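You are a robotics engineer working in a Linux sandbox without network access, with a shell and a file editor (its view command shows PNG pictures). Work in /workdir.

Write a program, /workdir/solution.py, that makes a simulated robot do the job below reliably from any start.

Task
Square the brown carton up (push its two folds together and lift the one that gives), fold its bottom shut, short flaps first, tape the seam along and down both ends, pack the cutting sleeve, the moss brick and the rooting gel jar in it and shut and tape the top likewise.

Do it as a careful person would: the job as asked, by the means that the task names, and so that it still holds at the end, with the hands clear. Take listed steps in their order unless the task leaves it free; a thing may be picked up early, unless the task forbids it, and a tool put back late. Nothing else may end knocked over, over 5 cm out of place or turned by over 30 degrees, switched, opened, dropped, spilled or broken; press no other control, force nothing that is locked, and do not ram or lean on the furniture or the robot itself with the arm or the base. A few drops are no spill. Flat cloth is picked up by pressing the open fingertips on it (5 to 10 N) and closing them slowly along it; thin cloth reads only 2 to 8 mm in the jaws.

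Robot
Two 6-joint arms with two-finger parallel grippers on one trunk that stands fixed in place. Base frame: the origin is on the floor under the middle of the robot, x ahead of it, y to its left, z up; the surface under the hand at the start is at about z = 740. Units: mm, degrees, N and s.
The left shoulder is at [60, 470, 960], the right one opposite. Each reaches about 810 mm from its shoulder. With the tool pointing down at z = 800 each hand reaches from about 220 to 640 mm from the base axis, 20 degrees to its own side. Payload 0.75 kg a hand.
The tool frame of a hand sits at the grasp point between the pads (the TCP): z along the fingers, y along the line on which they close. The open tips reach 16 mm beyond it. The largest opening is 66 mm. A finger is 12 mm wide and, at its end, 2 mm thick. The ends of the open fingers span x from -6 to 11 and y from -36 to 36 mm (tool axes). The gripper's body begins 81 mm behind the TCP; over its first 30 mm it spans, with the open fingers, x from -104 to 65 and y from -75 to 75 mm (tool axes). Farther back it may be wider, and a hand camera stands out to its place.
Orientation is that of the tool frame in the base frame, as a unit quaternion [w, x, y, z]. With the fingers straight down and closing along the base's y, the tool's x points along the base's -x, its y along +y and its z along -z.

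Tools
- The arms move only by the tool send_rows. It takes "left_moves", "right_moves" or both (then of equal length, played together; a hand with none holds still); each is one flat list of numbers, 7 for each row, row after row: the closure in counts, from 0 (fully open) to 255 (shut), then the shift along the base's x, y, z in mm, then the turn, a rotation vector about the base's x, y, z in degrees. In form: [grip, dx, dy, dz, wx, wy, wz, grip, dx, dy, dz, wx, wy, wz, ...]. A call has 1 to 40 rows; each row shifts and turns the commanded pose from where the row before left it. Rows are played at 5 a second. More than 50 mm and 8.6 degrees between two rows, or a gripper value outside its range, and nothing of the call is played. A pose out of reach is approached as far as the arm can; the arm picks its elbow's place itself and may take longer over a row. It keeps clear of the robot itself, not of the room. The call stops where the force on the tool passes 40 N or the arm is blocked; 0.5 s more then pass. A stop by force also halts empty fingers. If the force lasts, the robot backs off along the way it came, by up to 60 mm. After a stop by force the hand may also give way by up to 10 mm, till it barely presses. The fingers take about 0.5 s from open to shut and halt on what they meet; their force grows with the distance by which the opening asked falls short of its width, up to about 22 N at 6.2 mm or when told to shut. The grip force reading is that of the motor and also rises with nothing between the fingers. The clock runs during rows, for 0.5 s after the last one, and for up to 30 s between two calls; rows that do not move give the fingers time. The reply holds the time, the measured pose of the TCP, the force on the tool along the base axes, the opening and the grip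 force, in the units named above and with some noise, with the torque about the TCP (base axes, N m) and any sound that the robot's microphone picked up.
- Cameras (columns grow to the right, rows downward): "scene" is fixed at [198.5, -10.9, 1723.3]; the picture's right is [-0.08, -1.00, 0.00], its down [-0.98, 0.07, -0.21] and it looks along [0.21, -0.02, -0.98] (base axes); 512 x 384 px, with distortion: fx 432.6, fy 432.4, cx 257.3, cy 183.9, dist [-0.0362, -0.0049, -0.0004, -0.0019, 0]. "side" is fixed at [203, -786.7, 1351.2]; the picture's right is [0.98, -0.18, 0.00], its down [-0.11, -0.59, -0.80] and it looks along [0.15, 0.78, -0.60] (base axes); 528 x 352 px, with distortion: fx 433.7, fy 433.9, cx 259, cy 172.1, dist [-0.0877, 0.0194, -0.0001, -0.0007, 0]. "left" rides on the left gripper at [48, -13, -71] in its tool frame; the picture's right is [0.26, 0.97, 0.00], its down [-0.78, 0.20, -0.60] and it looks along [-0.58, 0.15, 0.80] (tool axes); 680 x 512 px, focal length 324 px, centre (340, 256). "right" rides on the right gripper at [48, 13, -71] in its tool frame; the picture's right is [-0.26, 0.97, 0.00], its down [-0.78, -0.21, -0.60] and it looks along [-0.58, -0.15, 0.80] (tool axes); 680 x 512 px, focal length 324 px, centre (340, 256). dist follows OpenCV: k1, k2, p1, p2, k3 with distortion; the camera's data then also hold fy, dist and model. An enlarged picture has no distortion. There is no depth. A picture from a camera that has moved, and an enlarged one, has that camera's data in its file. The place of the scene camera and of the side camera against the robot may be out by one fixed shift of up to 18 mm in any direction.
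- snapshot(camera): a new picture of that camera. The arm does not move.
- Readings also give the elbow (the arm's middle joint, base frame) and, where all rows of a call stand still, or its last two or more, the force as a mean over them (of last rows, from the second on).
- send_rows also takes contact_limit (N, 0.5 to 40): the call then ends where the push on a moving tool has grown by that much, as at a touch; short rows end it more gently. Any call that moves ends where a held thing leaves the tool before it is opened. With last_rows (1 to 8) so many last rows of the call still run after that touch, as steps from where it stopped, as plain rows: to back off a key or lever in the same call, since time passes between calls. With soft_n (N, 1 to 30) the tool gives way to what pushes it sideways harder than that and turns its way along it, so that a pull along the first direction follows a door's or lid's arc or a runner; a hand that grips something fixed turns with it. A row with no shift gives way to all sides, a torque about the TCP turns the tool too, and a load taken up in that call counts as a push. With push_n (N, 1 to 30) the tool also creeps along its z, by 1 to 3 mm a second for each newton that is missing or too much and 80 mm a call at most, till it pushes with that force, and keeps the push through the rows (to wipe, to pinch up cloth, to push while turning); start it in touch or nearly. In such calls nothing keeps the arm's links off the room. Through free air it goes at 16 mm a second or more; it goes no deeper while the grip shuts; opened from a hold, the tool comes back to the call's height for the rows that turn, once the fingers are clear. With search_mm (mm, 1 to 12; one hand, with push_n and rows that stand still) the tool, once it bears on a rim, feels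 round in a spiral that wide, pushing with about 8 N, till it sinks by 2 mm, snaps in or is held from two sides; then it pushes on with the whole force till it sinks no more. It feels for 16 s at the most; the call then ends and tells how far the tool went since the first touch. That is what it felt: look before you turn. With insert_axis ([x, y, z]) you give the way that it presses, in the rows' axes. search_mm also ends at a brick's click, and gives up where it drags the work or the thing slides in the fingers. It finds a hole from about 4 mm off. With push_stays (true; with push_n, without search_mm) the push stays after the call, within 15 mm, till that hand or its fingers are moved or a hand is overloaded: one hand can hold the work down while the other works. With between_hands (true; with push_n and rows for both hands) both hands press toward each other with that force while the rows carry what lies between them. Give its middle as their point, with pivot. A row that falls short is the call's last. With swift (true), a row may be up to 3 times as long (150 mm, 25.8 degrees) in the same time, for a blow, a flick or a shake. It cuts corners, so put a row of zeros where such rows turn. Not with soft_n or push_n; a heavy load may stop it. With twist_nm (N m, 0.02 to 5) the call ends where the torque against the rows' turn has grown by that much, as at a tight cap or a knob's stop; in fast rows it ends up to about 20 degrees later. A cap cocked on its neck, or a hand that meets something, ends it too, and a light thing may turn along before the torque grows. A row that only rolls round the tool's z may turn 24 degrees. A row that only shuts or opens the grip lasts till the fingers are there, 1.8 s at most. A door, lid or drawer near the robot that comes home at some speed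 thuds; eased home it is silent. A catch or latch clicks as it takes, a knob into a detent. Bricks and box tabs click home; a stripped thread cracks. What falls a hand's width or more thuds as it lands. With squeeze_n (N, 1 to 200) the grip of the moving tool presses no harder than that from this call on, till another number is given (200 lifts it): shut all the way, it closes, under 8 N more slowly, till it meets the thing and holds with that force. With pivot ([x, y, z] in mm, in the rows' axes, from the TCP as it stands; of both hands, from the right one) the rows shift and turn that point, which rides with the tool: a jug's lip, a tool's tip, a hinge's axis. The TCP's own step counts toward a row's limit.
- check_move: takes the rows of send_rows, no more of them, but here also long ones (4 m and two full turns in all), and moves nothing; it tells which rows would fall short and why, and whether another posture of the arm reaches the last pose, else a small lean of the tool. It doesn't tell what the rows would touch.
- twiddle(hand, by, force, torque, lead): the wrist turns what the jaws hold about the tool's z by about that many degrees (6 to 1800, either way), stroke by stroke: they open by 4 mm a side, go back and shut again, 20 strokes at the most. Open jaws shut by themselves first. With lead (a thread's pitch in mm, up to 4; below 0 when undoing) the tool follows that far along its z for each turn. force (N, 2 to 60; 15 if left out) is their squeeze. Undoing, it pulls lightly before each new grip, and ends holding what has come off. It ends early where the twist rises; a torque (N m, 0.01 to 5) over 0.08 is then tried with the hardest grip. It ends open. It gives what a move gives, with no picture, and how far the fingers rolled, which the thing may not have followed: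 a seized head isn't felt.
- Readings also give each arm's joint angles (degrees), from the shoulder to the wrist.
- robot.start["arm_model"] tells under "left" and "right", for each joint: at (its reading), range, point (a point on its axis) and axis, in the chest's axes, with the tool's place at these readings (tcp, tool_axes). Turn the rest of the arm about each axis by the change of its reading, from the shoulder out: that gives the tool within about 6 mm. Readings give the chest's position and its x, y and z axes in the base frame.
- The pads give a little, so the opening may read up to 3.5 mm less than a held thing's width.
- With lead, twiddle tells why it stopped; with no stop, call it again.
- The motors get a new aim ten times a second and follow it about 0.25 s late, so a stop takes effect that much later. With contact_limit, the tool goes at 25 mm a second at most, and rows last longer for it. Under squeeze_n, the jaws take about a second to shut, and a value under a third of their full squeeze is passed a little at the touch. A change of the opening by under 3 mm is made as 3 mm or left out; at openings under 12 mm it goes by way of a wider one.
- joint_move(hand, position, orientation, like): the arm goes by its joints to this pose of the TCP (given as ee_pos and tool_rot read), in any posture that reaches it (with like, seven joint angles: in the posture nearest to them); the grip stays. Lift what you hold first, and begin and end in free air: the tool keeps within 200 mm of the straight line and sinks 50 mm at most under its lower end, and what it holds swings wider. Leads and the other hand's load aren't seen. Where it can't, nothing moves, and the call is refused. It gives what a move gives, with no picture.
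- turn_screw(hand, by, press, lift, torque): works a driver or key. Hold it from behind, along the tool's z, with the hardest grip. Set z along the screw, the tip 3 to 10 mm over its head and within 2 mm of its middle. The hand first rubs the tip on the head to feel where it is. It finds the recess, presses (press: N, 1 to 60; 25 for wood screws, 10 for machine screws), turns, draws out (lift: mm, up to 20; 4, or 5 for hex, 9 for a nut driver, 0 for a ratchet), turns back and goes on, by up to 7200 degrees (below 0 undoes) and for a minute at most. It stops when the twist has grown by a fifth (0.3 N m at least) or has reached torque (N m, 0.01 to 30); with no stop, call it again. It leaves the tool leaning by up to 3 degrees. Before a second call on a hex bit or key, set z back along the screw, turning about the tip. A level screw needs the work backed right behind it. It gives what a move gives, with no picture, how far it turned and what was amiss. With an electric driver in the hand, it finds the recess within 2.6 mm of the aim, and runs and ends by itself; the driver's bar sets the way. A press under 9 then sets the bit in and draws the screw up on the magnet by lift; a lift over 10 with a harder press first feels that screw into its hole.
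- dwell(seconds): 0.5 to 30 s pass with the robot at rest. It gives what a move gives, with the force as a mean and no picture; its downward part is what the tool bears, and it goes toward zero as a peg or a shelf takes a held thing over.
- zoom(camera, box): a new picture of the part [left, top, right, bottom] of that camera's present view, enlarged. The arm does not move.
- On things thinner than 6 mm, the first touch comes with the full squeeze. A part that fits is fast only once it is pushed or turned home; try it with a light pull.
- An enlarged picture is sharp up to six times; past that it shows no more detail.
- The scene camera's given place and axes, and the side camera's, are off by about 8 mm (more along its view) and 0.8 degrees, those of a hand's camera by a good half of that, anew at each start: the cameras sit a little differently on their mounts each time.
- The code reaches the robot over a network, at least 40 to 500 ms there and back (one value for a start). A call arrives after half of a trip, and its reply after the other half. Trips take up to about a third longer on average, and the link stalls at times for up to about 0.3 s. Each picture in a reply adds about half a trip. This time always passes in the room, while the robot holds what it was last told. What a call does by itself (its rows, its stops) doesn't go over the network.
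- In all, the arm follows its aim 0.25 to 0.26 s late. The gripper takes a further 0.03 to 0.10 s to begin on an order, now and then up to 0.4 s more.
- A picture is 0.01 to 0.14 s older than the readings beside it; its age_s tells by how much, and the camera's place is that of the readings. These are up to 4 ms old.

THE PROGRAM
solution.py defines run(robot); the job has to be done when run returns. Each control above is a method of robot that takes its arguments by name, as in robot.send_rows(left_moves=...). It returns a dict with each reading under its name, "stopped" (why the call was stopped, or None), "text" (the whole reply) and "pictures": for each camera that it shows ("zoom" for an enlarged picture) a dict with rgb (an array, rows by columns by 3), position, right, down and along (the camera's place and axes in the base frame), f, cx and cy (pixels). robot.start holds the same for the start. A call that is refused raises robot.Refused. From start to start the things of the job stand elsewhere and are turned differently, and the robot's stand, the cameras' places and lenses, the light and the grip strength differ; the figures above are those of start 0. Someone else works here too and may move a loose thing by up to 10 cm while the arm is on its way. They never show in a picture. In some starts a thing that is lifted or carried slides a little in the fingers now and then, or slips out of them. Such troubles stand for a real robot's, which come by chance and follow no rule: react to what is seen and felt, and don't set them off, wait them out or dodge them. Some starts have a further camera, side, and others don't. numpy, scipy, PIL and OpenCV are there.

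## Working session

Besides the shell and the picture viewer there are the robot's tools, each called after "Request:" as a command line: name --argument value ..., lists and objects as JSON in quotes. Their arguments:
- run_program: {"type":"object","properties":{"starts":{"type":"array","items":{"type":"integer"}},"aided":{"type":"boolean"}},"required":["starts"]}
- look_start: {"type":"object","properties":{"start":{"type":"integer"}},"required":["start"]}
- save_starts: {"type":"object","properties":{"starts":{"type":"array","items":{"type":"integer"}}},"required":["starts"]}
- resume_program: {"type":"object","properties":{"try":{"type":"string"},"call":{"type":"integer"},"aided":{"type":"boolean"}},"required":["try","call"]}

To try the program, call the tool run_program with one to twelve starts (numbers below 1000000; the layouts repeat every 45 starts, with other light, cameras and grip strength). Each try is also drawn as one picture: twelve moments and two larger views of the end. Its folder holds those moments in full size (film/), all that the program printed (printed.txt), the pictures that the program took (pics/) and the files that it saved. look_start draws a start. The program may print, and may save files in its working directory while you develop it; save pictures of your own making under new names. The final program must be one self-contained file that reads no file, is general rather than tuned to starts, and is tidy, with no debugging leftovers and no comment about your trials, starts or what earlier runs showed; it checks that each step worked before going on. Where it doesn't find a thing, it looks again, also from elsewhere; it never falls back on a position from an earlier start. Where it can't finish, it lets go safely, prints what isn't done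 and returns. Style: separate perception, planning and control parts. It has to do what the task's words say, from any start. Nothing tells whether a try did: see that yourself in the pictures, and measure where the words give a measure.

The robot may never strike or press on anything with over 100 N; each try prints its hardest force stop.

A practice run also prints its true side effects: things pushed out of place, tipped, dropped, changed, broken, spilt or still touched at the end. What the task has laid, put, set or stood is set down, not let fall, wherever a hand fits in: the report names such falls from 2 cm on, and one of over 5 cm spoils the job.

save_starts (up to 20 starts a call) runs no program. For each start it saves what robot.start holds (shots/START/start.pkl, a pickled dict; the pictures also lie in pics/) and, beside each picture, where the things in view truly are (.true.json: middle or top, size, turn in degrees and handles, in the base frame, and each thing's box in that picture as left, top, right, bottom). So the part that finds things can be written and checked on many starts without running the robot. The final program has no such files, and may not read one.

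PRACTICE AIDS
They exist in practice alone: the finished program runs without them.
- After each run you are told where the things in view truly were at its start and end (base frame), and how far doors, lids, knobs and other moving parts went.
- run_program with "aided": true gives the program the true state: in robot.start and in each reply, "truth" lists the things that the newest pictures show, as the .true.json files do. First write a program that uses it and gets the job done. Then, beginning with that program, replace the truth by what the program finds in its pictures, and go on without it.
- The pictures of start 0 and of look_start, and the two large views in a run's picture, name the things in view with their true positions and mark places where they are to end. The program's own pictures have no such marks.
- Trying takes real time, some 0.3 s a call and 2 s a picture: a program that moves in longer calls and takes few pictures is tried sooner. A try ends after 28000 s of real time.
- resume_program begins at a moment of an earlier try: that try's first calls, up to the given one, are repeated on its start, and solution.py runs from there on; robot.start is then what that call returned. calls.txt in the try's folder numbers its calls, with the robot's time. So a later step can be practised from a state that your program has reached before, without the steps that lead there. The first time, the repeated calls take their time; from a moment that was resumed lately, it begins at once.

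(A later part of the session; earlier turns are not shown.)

```bash
cd /workdir; ls; cat exp/c1.py; cat exp/e34.py
```

```text
exp
go.sh
mk.sh
pics
runs
shots
solution.py
src
start0
tools
view
def T(b,n,k='centre'): return np.array(b.truth[n][k])
SG={'left':1,'right':-1}
def box(b,end='bottom'):
    hn,hf=T(b,f'front {end} flap','pivot'),T(b,f'back {end} flap','pivot')
    K=Rz(b.truth['brown carton']['yaw'])
    if K[0,0]<0: K=K@Rz(180)
    return (hn+hf)/2,K
def ang(b,end='bottom'): return [b.truth[h+f' {end} flap']['now'] for h in ('front','back','left','right')],b.truth['brown carton']['centre'],b.truth['brown carton']['yaw']
def gunpose(b):
    t=b.truth['red tape gun']; c=np.array(t['centre']); d=unit(c-np.array(t['handles'][0])); y=b.rot('right')[:,1]
    z=unit(np.cross(d,y)); G=np.c_[d,np.cross(z,d),z]@Rz(-9.7)
    return c+G@V(141,-50,0),G
def gun(b):
    p,G=gunpose(b); t=b.truth['red tape gun']; Rl=b.rot('right').T@G
    print('  roller',p,'xg',(G[:,0]*100).round(),'tilt',t['tilt'],'beta',round(math.degrees(math.atan2(Rl[2,0],Rl[0,0])),1),'in tool',b.rot('right').T@(p-b.pos('right')))
class Gun:
    def __init__(s,b,M,K):
        s.b,s.M,s.K=b,M,K; s.fix()
    def fix(s):
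        if __name__=='dry': s.Rl=Ry(-82); s.pl=V(33,-35,238); return
        b=s.b; p,G=gunpose(b); s.Rl=b.rot('right').T@G; s.pl=b.rot('right').T@(p-b.pos('right'))
    def at(s,x,z,lean=0,y=0):
        G=s.K@Ry(-lean)@np.c_[[0,0,-1],[1,0,0],[0,-1,0]]; R=G@s.Rl.T
        return (s.M+s.K@V(x,y,z)-R@s.pl,R)
    def tell(s,*a):
        b=s.b; p,G=gunpose(b); print(*a,'roller',s.K.T@(p-s.M),'xg',(s.K.T@G[:,0]*100).round(),'err',b.err('right'),lg(b.rot('right')@b.R['right'].T),'F',b.F('right'),'w',b.W('right'),ang(b))
def pinch(M,K,up=0): return (M+K@V(0,-76,5+up),K@frame([0,0,-1],[-1,0,0]))
def carry(b,M1,psi,end='bottom'):
    M,K=box(b,end); y0=lg(K)[2]; M1=V(*M1,M[2])
    b.path(right=[pinch(M,K,105)+(0,)]); b.settle('right'); b.path(right=[pinch(M,K)],step=15); b.go('right',g=255,hold=2)
    b.path(right=[pinch(M,K,18)]+[pinch(M+(M1-M)*t,Rz(y0+(psi-y0)*t),18) for t in (0.25,0.5,0.75,1)]+[pinch(M1,Rz(psi),-3)],step=12,rstep=4)
    b.go('right',g=0,hold=2); b.by('right',[0,0,105]); b.snap('scene'); b.state()
def vblock(b,end='bottom'):
    M,K=box(b,end)
    def vb(h,pitch,out,z):
        sg=SG[h]; R=K@frame([0,-sg*cosd(pitch),-sind(pitch)],[-1,0,0])
        return (M+K@V(0,sg*(78.5+out),z)-R@V(0,sg*33,16),R,0)
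    b.path(**{h:[vb(h,30,70,110),vb(h,5,30,-15),vb(h,5,15,-15)] for h in H}); b.settle(*H)
    for pitch,out,z in ((5,0,-15),(15,-4,-15),(25,-5,-15),(35,-5,-17),(45,-4,-22),(50,-3,-35),(50,0,-50),(50,3,-62)):
        b.path(**{h:[vb(h,pitch,out,z)] for h in H},step=5,rstep=3); print(pitch,z,b.err('left'),b.err('right'),ang(b,end))
    b.path(**{h:[vb(h,50,3,-62)] for h in H},hold=25); print(ang(b,end))
    b.path(**{h:[vb(h,50,8,-20),vb(h,50,30,30),vb(h,50,40,80)] for h in H},step=10); b.snap('scene'); print(ang(b,end))
def boxK(b,end='bottom',near=90):
    M,K=box(b,end); a=lg(K)[2]; a+=180*round((near-a)/180); return M,Rz(a),a
def point(az,pitch):
    d=V(cosd(az),sind(az),0); return frame(d*cosd(pitch)-V(0,0,sind(pitch)),-d*sind(pitch)-V(0,0,cosd(pitch)))
def stroke(b,M,a0,a1,half,M1,pre=4,z=-30,lift=70):
    def pose(h,C,a,out,up=0):
        n=V(-sind(a),cosd(a),0)*SG[h]; R=point(a*0.5-90*SG[h],45)
        return (C+n*(half+out)+V(0,0,z+up)-R@V(0,0,16),R,255)
    b.path(**{h:[pose(h,M,a0,35,lift),pose(h,M,a0,25)] for h in H}); b.settle(*H)
    b.path(**{h:[pose(h,M,a0,3),pose(h,M,a0,-pre,5),pose(h,M,a0,-pre,12)] for h in H},step=6); print('clamp',b.err('left'),b.err('right'),b.truth['brown carton'])
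    b.path(**{h:[pose(h,M+(M1-M)*t,a0+(a1-a0)*t,-pre,12) for t in np.linspace(0,1,9)[1:]] for h in H},step=8,rstep=3); print('turned',b.err('left'),b.err('right'),b.truth['brown carton'])
    b.path(**{h:[pose(h,M1,a1,-pre,2),pose(h,M1,a1,25),pose(h,M1,a1,35,lift)] for h in H},step=10); b.snap('scene')
def fetch(b):
    t=b.truth['red tape gun']; G=Rz(t['yaw']); p0=np.array(t['centre'])+G@V(-75,-17,11); y=t['yaw']
    b.go('right',[380,-400,1020],DOWN,0); b.path(right=[(p0+[0,0,150],G@DOWN),(p0+[0,0,70],)]); b.settle('right'); b.go('right',p0,step=15)
    b.go('right',g=255,hold=4)
    b.path(right=[(p0+G@V(216*(1-cosd(a))*0.8,0,216*sind(a)),) for a in (10,20,30,40,50,60,75)],step=15); gun(b)
    b.go('right',[480,-540,1090],step=15,hold=3); gun(b)
    b.go('right',[480,-500,1090],Ry(-29)@DOWN,rstep=3,hold=3); gun(b); b.go('right',R=Ry(-8)@DOWN,rstep=3,hold=2); gun(b)
    b.mem=dict(p0=p0,y=y)
def shut(b,M,K,end='bottom',x=75,tilt=45):
    R=K@Rz(180)@Ry(-tilt)@DOWN
    tip=lambda z,g=0:(M+K@V(x,0,z)-R@V(0,0,16),R,g)
    b.path(left=[tip(110),tip(70)]); b.settle('left')
    for z,g in ((40,0),(25,30),(10,60),(-5,90),(-15,90)):
        b.path(left=[tip(z,g)],step=5,ramp=True); print(z,b.err('left'),b.W('left'),ang(b,end))
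def putback(b):
    p0,y=b.mem['p0'],b.mem['y']; G=Rz(y)
    arc=lambda a,t=0:(p0+G@V(216*(1-cosd(a))*0.9,0,216*sind(a)-14*sind(t))-G@Ry(-t)@DOWN@V(0,0,14)+V(0,0,-14),G@Ry(-t)@DOWN)
    b.go('right',[480,-500,1090],G@Ry(-29)@DOWN,step=15); gun(b)
    b.path(right=[(arc(68,29)[0]+[0,0,40],arc(68,29)[1])]+[arc(a,a*0.4) for a in (68,60,45,30,15,0)],step=12); gun(b); b.show('right')
    b.go('right',g=0,hold=2); b.by('right',[0,0,120]); b.state()

def roller(b,g,end='bottom'):
    def roll(*L,**k):
        for x,z,l in L:
            b.path(right=[g.at(x,z,l)],step=4,rstep=2,**k); K=g.K
            p,G=gunpose(b); m,_,_=boxK(b,end); print(x,z,l,'roller',K.T@(p-m),'lean',round(math.degrees(math.atan2((K.T@G)[0,0],-G[2,0]))),'err',K.T@b.err('right'),'L',K.T@b.err('left'),'w',b.W('right'),'box',K.T@(m-g.M),ang(b,end)[0][:2])
    return roll
def run(robot):
    b=Bot(robot); b.snap('scene'); b.state()
    b.go('right',[400,-380,1020])
    def tell(*x):
        t=b.truth['brown carton']; print(*x,t['centre'],t['yaw'],t['tilt'],'err',*[b.err(h) for h in H],'F',*[b.F(h) for h in H])
    def test(name,Rf,tip,z,g,pre=8):
        M,K,a=boxK(b); A=Rz(a-90)
        def pose(h,out,up=0):
            R=A@Rf(SG[h]); return (M+A@V(0,SG[h]*(113.5+out),z+up)-R@tip(SG[h]),R,g)
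        b.path(**{h:[pose(h,40,80),pose(h,20)] for h in H}); b.settle(*H)
        b.path(**{h:[pose(h,-pre)] for h in H},step=5); tell(name,'clamp')
        b.path(**{h:[pose(h,-pre,18)] for h in H},step=9); tell('  up')
        b.path(**{h:[(None,)] for h in H},hold=10); tell('  wait')
        b.path(**{h:[pose(h,-pre,0),pose(h,20),pose(h,40,80)] for h in H},step=8)
    test('closed side',lambda s:Rx(-40*s)@DOWN,lambda s:V(0,0,16),-45,255)
    test('vblock',lambda s:Rx(-40*s)@DOWN,lambda s:V(0,33*s,16),-35,0)
    test('vblock25',lambda s:Rx(-28*s)@DOWN,lambda s:V(0,33*s,16),-26,0)
    test('flat closed',lambda s:Rx(-85*s)@DOWN,lambda s:V(0,0,16),-50,255)
    M,K,a=boxK(b); R=K@Rz(180)@Ry(-40)@DOWN; tip=lambda z,x=0:(M+K@V(60+x,0,z)-R@V(0,0,16),R,90)
    b.path(left=[(b.p['left']+[0,0,40],DOWN),tip(40)]); b.settle('left'); b.path(left=[tip(-5)],step=5); tell('pin')
    b.path(left=[tip(-5,-30)],step=5); tell('drag'); b.path(left=[tip(40,-30)],step=8)
```

Request:
resume_program --try "051_start43" --call 189 --aided true

```text
start 43: the program ran to its end; ended at 476 s after 35 calls; force stops 0; side effects: none; picture: runs/054_start43/film.png
truly, at the start (base frame, mm): brown carton middle [430.0, -145.0, 742.0], turned -90.0 degrees; cutting sleeve middle [560.0, 120.0, 759.0], turned -90.0 degrees; brown carton inside top [385.0, -145.0, 818.0], turned -90.0 degrees; moss brick middle [460.0, 120.0, 756.0], turned -90.0 degrees; rooting gel jar middle [360.0, 120.0, 760.0], turned -90.0 degrees; brown carton front bottom flap middle [341.0, -145.0, 742.0], turned to 0.0 degrees (shut 90.0, open 0.0); brown carton left bottom flap middle [345.0, -110.0, 748.0], turned to 0.0 degrees (shut 90.0, open 0.0); brown carton back bottom flap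 middle [341.0, -295.0, 751.0], turned to 0.0 degrees (shut 90.0, open 0.0); brown carton left wall middle [430.0, -110.0, 748.0], turned to 2.0 degrees (shut 90.0, open 0.0); brown carton back wall middle [430.0, -295.0, 751.0], turned to 178.0 degrees (shut 90.0, open 0.0); brown carton front top flap middle [519.0, -145.0, 742.0], turned to 0.0 degrees (shut 90.0, open 0.0); brown carton left top flap middle [515.0, -110.0, 748.0], turned to 0.0 degrees (shut 90.0, open 0.0); brown carton back top flap middle [519.0, -295.0, 751.0], turned to 0.0 degrees (shut 90.0, open 0.0); red tape gun middle [470.0, -560.0, 769.0], turned 0.0 degrees
truly, at the end (base frame, mm): brown carton middle [256.0, -75.0, 866.0], turned -98.0 degrees; cutting sleeve middle [560.0, 120.0, 759.0], turned -90.0 degrees; brown carton inside top [332.0, -86.0, 911.0], turned -98.0 degrees; moss brick middle [465.0, 140.0, 756.0], turned -91.0 degrees; rooting gel jar middle [360.0, 120.0, 760.0], turned -90.0 degrees; brown carton left bottom flap middle [341.0, -15.0, 911.0], turned to 93.1 degrees (shut 90.0, open 0.0); brown carton right bottom flap middle [322.0, -161.0, 907.0], turned to 98.9 degrees (shut 90.0, open 0.0); brown carton right wall middle [316.0, -199.0, 866.0], turned to 88.5 degrees (shut 90.0, open 0.0); brown carton front bottom flap middle [294.0, -81.0, 917.0], turned to 90.3 degrees (shut 90.0, open 0.0); brown carton back bottom flap middle [369.0, -95.0, 917.0], turned to 90.6 degrees (shut 90.0, open 0.0); brown carton left wall middle [348.0, 23.0, 866.0], turned to 88.5 degrees (shut 90.0, open 0.0); brown carton back wall middle [407.0, -101.0, 866.0], turned to 91.5 degrees (shut 90.0, open 0.0); brown carton right top flap middle [315.0, -199.0, 782.0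], turned to -0.0 degrees (shut 90.0, open 0.0); brown carton left top flap middle [348.0, 23.0, 782.0], turned to 0.1 degrees (shut 90.0, open 0.0); brown carton front top flap middle [256.0, -75.0, 778.0], turned to 0.2 degrees (shut 90.0, open 0.0); brown carton back top flap middle [407.0, -101.0, 778.0], turned to 0.9 degrees (shut 90.0, open 0.0)
truly, parts that move: brown carton front bottom flap turns from 90 (shut) to 0 (open) degrees: 0 at the start, 0 to 90.4 on the way, 90.3 at the end; brown carton left bottom flap turns from 90 (shut) to 0 (open) degrees: 0 at the start, 0 to 94.1 on the way, 93.1 at the end; brown carton back bottom flap turns from 90 (shut) to 0 (open) degrees: 0 at the start, 0 to 90.7 on the way, 90.6 at the end; brown carton left wall turns from 90 (shut) to 0 (open) degrees: 2 at the start, 2 to 88.5 on the way, 88.5 at the end; brown carton back wall turns from 90 (shut) to 0 (open) degrees: 178 at the start, 91.5 to 178 on the way, 91.5 at the end; brown carton front top flap turns from 90 (shut) to 0 (open) degrees: 0 at the start, -3.6 to 1.1 on the way, 0.2 at the end; brown carton left top flap turns from 90 (shut) to 0 (open) degrees: 0 at the start, 0 to 0.1 on the way, 0.1 at the end; brown carton back top flap turns from 90 (shut) to 0 (open) degrees: 0 at the start, -0.1 to 5.1 on the way, 0.9 at the end
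```

```bash
cd /workdir; cat runs/054_start43/log.txt | cut -c1-260; cat src/base1.py src/kin0.py src/dev0.py
```

```text
    babof=91 batf=1 baw=92 carton[261, -69, 866] y-90 t90 fbof=90 ftf=1 lbof=94 lw=88 gun[468, -563, 769] y-1 t0 rbof=99 rw=88
closed side clamp [266.0, -69.0, 866.0] -90.0 90 err [ 5.8 10.1 -1.4] [ 6.9 -9.3  0.1] F [-6.5 25.1  7.3] [ -6.2 -19.3   7. ]
  up [265.0, -68.0, 878.0] -91.0 90 err [ 5.8 10.3 -8.3] [ 3.8 -9.3 -6.6] F [-1.4 13.2 -4.7] [ -0.5 -12.3  -6.6]
  wait [265.0, -69.0, 879.0] -91.0 90 err [ 6.4 10.  -6.7] [ 4.5 -9.4 -5.8] F [-0.8 13.3 -5.6] [  1.6 -13.9  -5.7]
vblock clamp [254.0, -44.0, 866.0] -96.0 90 err [ 5.2  8.7 -1.3] [ 3.4 -8.4  0.4] F [-6.7 20.9  4.5] [ -9.4 -23.6  10.4]
  up [253.0, -43.0, 879.0] -97.0 91 err [ 5.8  8.  -5.6] [ 0.6 -7.8 -7.8] F [ 0.8  9.9 -6.7] [ -1.8 -11.4  -7.1]
  wait [254.0, -43.0, 880.0] -97.0 91 err [ 6.7  8.1 -4.3] [ 1.  -7.6 -6.5] F [ 1.   9.8 -3.5] [ -1.2 -11.5  -6. ]
vblock25 clamp [256.0, -47.0, 866.0] -97.0 90 err [ 4.2  7.8 -2.5] [ 3.8 -9.  -0.5] F [-6.1 17.2  2.4] [ -8.7 -18.8   6.5]
  up [254.0, -46.0, 881.0] -97.0 91 err [ 3.6  7.9 -7.9] [ 1.9 -8.  -5.8] F [-0.1  8.7 -5.6] [ 0.  -8.5 -4.6]
  wait [254.0, -46.0, 882.0] -97.0 91 err [ 4.2  7.9 -6. ] [ 2.3 -7.7 -4.4] F [ 0.5  8.4 -5. ] [ 0.8 -7.5 -4.4]
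flat closed clamp [260.0, -47.0, 866.0] -97.0 90 err [ 6.6  7.9 -1. ] [ 5.7 -7.7  0.1] F [-6.1 19.1  5.3] [ -7.4 -22.2   7.2]
  up [260.0, -46.0, 880.0] -98.0 90 err [ 6.6  8.3 -5. ] [ 5.1 -7.2 -3.3] F [ 7.   9.9 -7.1] [  2.9 -14.1  -8.6]
  wait [259.0, -46.0, 881.0] -98.0 90 err [ 6.2  8.7 -4.8] [ 4.  -6.8 -2.9] F [ 6.5 10.1 -7.6] [  1.9 -11.7  -8.4]
pin [258.0, -47.0, 866.0] -98.0 90 err [ 1.3 -1.6  8.9] [-0.4 -1.1 -0.4] F [0.9 0.3 9.1] [ 3.1  0.6 -5.7]
drag [256.0, -74.0, 866.0] -98.0 90 err [4.  0.3 8.9] [-0.4 -1.2 -0.3] F [-3.9  8.5  5. ] [ 2.9  0.6 -4.8]
import os, sys, json, pickle, math, time, re, numpy as np, cv2
from scipy.spatial.transform import Rotation as Rot
from scipy.optimize import least_squares
np.set_printoptions(precision=1, suppress=True, linewidth=200)
_log=None
def print(*a):
    global _log
    if os.path.exists('.link'):
        if _log is None: _log=open('log.txt','a',buffering=1)
        _log.write(' '.join(str(x) for x in a)+'\n')
    else: sys.stdout.write(' '.join(str(x) for x in a)+'\n')
def q2R(q): return Rot.from_quat([q[1],q[2],q[3],q[0]]).as_matrix()
def R2q(R):
    q=Rot.from_matrix(R).as_quat(); return [float(q[3]),float(q[0]),float(q[1]),float(q[2])]
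def rv(v): return cv2.Rodrigues(np.radians(np.array(v,float)))[0]
def lg(R): return np.degrees(Rot.from_matrix(R).as_rotvec())
def V(*a): return np.array(a,float)
norm=np.linalg.norm
def unit(v):
    v=np.array(v,float); return v/norm(v)
def frame(z,x):
    z=unit(z); x=np.array(x,float); x=unit(x-z*(x@z)); return np.c_[x,np.cross(z,x),z]
def sind(a): return math.sin(math.radians(a))
def cosd(a): return math.cos(math.radians(a))
DOWN=frame([0,0,-1],[-1,0,0])
H=('left','right')
def levers(h,q):
    p,R,e,w=fk(h,q); s=1 if h=='right' else -1
    B=Rz(s*q[0]); F=B@Ry(q[1]+q[2]); c=w+R[:,2]*100
    t=lambda ax,o,pt: (ax[1]*(pt[0]-o[0])-ax[0]*(pt[1]-o[1]))/400
    return np.array([0,t(B[:,1],SH[h],e*0.4+c*0.6),t(B[:,1],e,c*0.7+e*0.3),t(F[:,2]*s,w,c),t((F@Rz(s*q[3]))[:,1],w,c),0])
SAG=V(0,1.6,0.6,1.7,1.0,0)
def ikn(h,p,R,q0):
    a=ik(h,p,R)
    if a is None: return None
    b=ik(h,p,R,True)
    for q in (a,b): q[[3,5]]+=360*np.round((q0[[3,5]]-q[[3,5]])/360)
    return a if np.abs(a-q0).sum()<=np.abs(b-q0).sum() else b
class Bot:
    def __init__(s,robot):
        s.r=robot; s.last=robot.start; s.n=0; s.truth={}
        s.p={};s.R={};s.q={};s.s={};s.cp={};s.cR={};s.bp={};s.bR={}
        for h in H:
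            s.p[h]=s.pos(h); s.R[h]=s.rot(h); s.q[h]=ikn(h,s.p[h],s.R[h],s.Q(h)); s.s[h]=np.zeros(6)
            s.cp[h],s.cR[h]=fk(h,s.q[h]-SAG*levers(h,s.q[h]))[:2]; s.bp[h]=np.zeros(3); s.bR[h]=np.eye(3)
        s.g={h:(0 if s.last[h+'_gripper_width']>64 else 255) for h in H}
        s.upd(s.last); s.base=0
        f=globals().get('RESUME')
        if f: s.__dict__.update(f); s.truth.update({t['name'].replace('brown carton ',''):t for t in s.last.get('truth',[])})
    def save(s,tag):
        d={k:getattr(s,k) for k in ('p','R','q','s','cp','cR','bp','bR','g','truth')}; d['base']=s.base+s.n
        d['mem']=getattr(s,'mem',{})
        pickle.dump(d,open(f'st_{tag}.pkl','wb')); print('== saved',tag,'call',d['base'])
    def upd(s,r):
        for t in r.get('truth',[]): s.truth[t['name'].replace('brown carton ','')]=t
    def pos(s,h): return np.array(s.last[h+'_ee_pos'])
    def rot(s,h): return q2R(s.last[h+'_tool_rot'])
    def Q(s,h): return np.array(s.last[h+'_joint angles'])[[0,1,3,4,5,6]]
    def F(s,h): return np.array(s.last[h+'_wrist_force'])
    def W(s,h): return s.last[h+'_gripper_width']
    def err(s,h): return s.pos(h)-s.p[h]
    def aim(s,h,p,R):
        q=ikn(h,p+s.bp[h],R@s.bR[h],s.q[h])
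        if q is None: raise RuntimeError(f'unreachable {h} {p}')
        if (q<QLO).any() or (q>QHI).any(): raise RuntimeError(f'limit {h} {p} {q}')
        s.s[h]=np.clip(s.s[h]+(q-s.q[h])/0.15,-1,1); s.q[h]=q
        T=levers(h,q); de=V(0.15,0.4+0.75*abs(T[1]),0.36,0.17,0.22,0.2)*0.95
        pc,Rc=fk(h,q-SAG*T+de*s.s[h])[:2]
        row=np.r_[pc-s.cp[h],lg(Rc@s.cR[h].T)]; s.cp[h],s.cR[h]=pc,Rc
        return row
    def path(s,left=None,right=None,step=30,rstep=6.5,hold=0,quiet=True,**kw):
        W={h:w for h,w in zip(H,(left,right)) if w}
        N=max(len(w) for w in W.values()); rows={h:[] for h in W}; tr={h:[(s.cp[h],s.cR[h])] for h in W}
        for i in range(N):
            seg={}
            for h,w in W.items():
                e=list(w[min(i,len(w)-1)])+[None]*2
                p=s.p[h] if e[0] is None else np.array(e[0],float); R=s.R[h] if e[1] is None else e[1]; g=s.g[h] if e[2] is None else e[2]
                seg[h]=(s.p[h],s.R[h],p-s.p[h],lg(R@s.R[h].T),s.g[h],g); s.p[h],s.R[h],s.g[h]=p,R,g
            n=max([1]+[int(np.ceil(max(norm(e[2])/step,norm(e[3])/rstep)-1e-6)) for e in seg.values()])
            for k in range(1,n+1):
                rr={h:s.aim(h,p+d*k/n,rv(w*k/n)@R) for h,(p,R,d,w,g0,g) in seg.items()}
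                m=max([1]+[int(np.ceil(max(norm(x[:3])/49,norm(x[3:])/8.5))) for x in rr.values()])
                for h in W:
                    g0,g=seg[h][4:]
                    if kw.get('ramp'): g=g0+(g-g0)*k/n
                    for j in range(m):
                        rows[h].append([g,*(rr[h]/m)]); a,b=tr[h][-1]; tr[h].append((a+rr[h][:3]/m,rv(rr[h][3:]/m)@b))
        kw.pop('ramp',None)
        for h in W: rows[h]+=[[s.g[h],0,0,0,0,0,0]]*hold; tr[h]+=[tr[h][-1]]*hold
        n=len(rows[h])
        for i in range(0,n,40):
            r=s.r.send_rows(**{h+'_moves':[float(x) for row in rows[h][i:i+40] for x in row] for h in W},**kw); s.last=r; s.upd(r); s.n+=1
            if r['stopped']: break
        if not quiet or r['stopped']:
            for h in W: s.show(h)
        if r['stopped']:
            print('STOPPED',r['stopped'][:250])
            m=re.search(r'row (\d+)',r['stopped']); k=i+int(m.group(1)) if m else n
            for h in W:
                s.p[h],s.R[h]=s.pos(h),s.rot(h); s.q[h]=ikn(h,s.p[h],s.R[h],s.Q(h))
                if "row's line" in r['stopped']:
                    T=tr[h][max(0,k-7):k+1]
                    c=[(a[0]+(b[0]-a[0])*t,rv(lg(b[1]@a[1].T)*t)@a[1]) for a,b in zip(T,T[1:]) for t in np.linspace(0,1,11)]
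                    s.cp[h],s.cR[h]=min(c,key=lambda e:norm(e[0]-s.p[h])+norm(lg(e[1]@s.R[h].T)))
                else: s.cp[h],s.cR[h]=s.p[h],s.R[h]
        for l in r['text'].splitlines():
            if re.search('sound|hear|micro',l): print('SOUND',l)
        return r
    def jump(s,h,p,R,flip=False):
        p=np.array(p,float); q=ik(h,p+s.bp[h],R@s.bR[h],flip); pc,Rc=fk(h,q-SAG*levers(h,q))[:2]
        if __name__!='dry':
            s.last=s.r.joint_move(hand=h,position=[float(x) for x in pc],orientation=R2q(Rc),like=[float(x) for x in np.insert(q,2,0)]); s.upd(s.last); s.n+=1
        s.p[h],s.R[h],s.q[h],s.cp[h],s.cR[h]=p,R,q,pc,Rc; s.s[h]=np.zeros(6); s.show(h); print(s.Q(h),q)
    def show(s,h):
        print(f"[{s.base+s.n}]",h[0],'want',s.p[h],'err',s.err(h),'rot',lg(s.rot(h)@s.R[h].T),'F',s.F(h),'w',s.W(h))
    def go(s,h,p=None,R=None,g=None,**kw): return s.path(**{h:[(p,R,g)]},**kw)
    def by(s,h,d,**kw): return s.go(h,s.p[h]+d,**kw)
    def settle(s,*hs,n=2,tol=1.2):
        for i in range(n):
            W={}
            for h in hs:
                e=s.err(h); w=lg(s.rot(h).T@s.R[h])
                if norm(e)>tol or norm(w)>0.7: s.bp[h]=s.bp[h]-e; s.bR[h]=s.bR[h]@rv(w); W[h]=[(None,)]
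            if not W: break
            s.path(**W)
    def snap(s,cam):
        r=s.r.snapshot(camera=cam); s.upd(r); s.n+=1; return r
    def zoom(s,cam,P,rad):
        r=zoomat(s.r,cam,P,rad); s.n+=1+(cam in H)
        if r: s.upd(r)
        return r
    def state(s):
        T={t['name'].replace('brown carton ',''):t for t in s.last.get('truth',[])}
        o=[]
        for n,t in sorted(T.items()):
            if 'now' in t and abs(t['now'])<0.5: pass
            elif 'now' in t: o.append(''.join(w[0] if w not in('back','bottom') else w[:2] for w in n.split())+f"={t['now']:.0f}")
            elif n in('brown carton','red tape gun'): o.append(f"{n.split()[-1]}{[int(x) for x in t['centre']]} y{t['yaw']:.0f} t{t['tilt']:.0f}")
        print('   ',' '.join(o))
SH={'left':np.array([60.,470,960]),'right':np.array([60.,-470,960])}
L1=math.hypot(300,60); A1=math.degrees(math.atan2(60,300)); L2=300.; L3=199.8
QLO=np.array([-175,-104,2,-175,-105,-175.]); QHI=np.array([175,70,178,175,126,175.])
def Rz(a): c,s=cosd(a),sind(a); return np.array([[c,-s,0],[s,c,0],[0,0,1]])
def Ry(a): c,s=cosd(a),sind(a); return np.array([[c,0,s],[0,1,0],[-s,0,c]])
def Rx(a): c,s=cosd(a),sind(a); return np.array([[1,0,0],[0,c,-s],[0,s,c]])
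def fk(h,q):
    s=1 if h=='right' else -1
    B=Rz(s*q[0]); e=SH[h]+(B@Ry(q[1]+A1))[:,2]*L1; F=B@Ry(q[1]+q[2]); w=e+F[:,2]*L2
    R=F@Rz(s*q[3])@Ry(q[4])@Rz(s*q[5])
    return w+R[:,2]*L3,R,e,w
def ik(h,p,R,flip=False):
    s=1 if h=='right' else -1
    w=np.array(p,float)-R[:,2]*L3-SH[h]; r=math.hypot(w[0],w[1]); d=math.hypot(r,w[2])
    c=(d*d-L1*L1-L2*L2)/(2*L1*L2)
    if c>1: return None
    el=math.acos(c); a=math.atan2(r,w[2])-math.atan2(L2*math.sin(el),L1+L2*math.cos(el))
    q0=math.degrees(math.atan2(w[1],w[0])); q1=math.degrees(a)-A1; q2=math.degrees(el)+A1
    M=(Rz(q0)@Ry(q1+q2)).T@R
    b=math.acos(np.clip(M[2,2],-1,1)); a3=math.atan2(M[1,2],M[0,2]); a5=math.atan2(M[2,1],-M[2,0])
    if flip: b,a3,a5=-b,a3+math.pi,a5+math.pi
    wrap=lambda x:(math.degrees(x)+180)%360-180
    return np.array([s*q0,q1,q2,s*wrap(a3),math.degrees(b),s*wrap(a5)])
def proj(c,P):
    d=np.array(P,float)-c['position']; z=d@c['along']
    x=(d@c['right'])/z; y=(d@c['down'])/z
    if 'dist' in c:
        k=c['dist']; r2=x*x+y*y; s=1+k[0]*r2+k[1]*r2*r2
        x,y=x*s+2*k[2]*x*y+k[3]*(r2+2*x*x), y*s+k[2]*(r2+2*y*y)+2*k[3]*x*y
    return np.array([c['cx']+c['f']*x, c['cy']+c.get('fy',c['f'])*y]),z
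def zoomat(robot,cam,P,rad):
    c=robot.start['pictures'][cam] if cam in ('scene','side') and cam in robot.start['pictures'] else robot.snapshot(camera=cam)['pictures'][cam]
    (u,v),z=proj(c,P); s=rad*c['f']/z
    H,W=c['rgb'].shape[:2]
    box=[max(0,u-s*W/H),max(0,v-s),min(W,u+s*W/H),min(H,v+s)]
    try: return robot.zoom(camera=cam,box=[int(x) for x in box])
    except Exception as e: print(e)
def camrot(h):
    sg=1 if h=='left' else -1
    return Rot.from_matrix(np.c_[[0.26*sg,0.97,0],[-0.78,0.2*sg,-0.6],[-0.58,0.15*sg,0.8]]).as_matrix(), V(48,-13*sg,-71)
```

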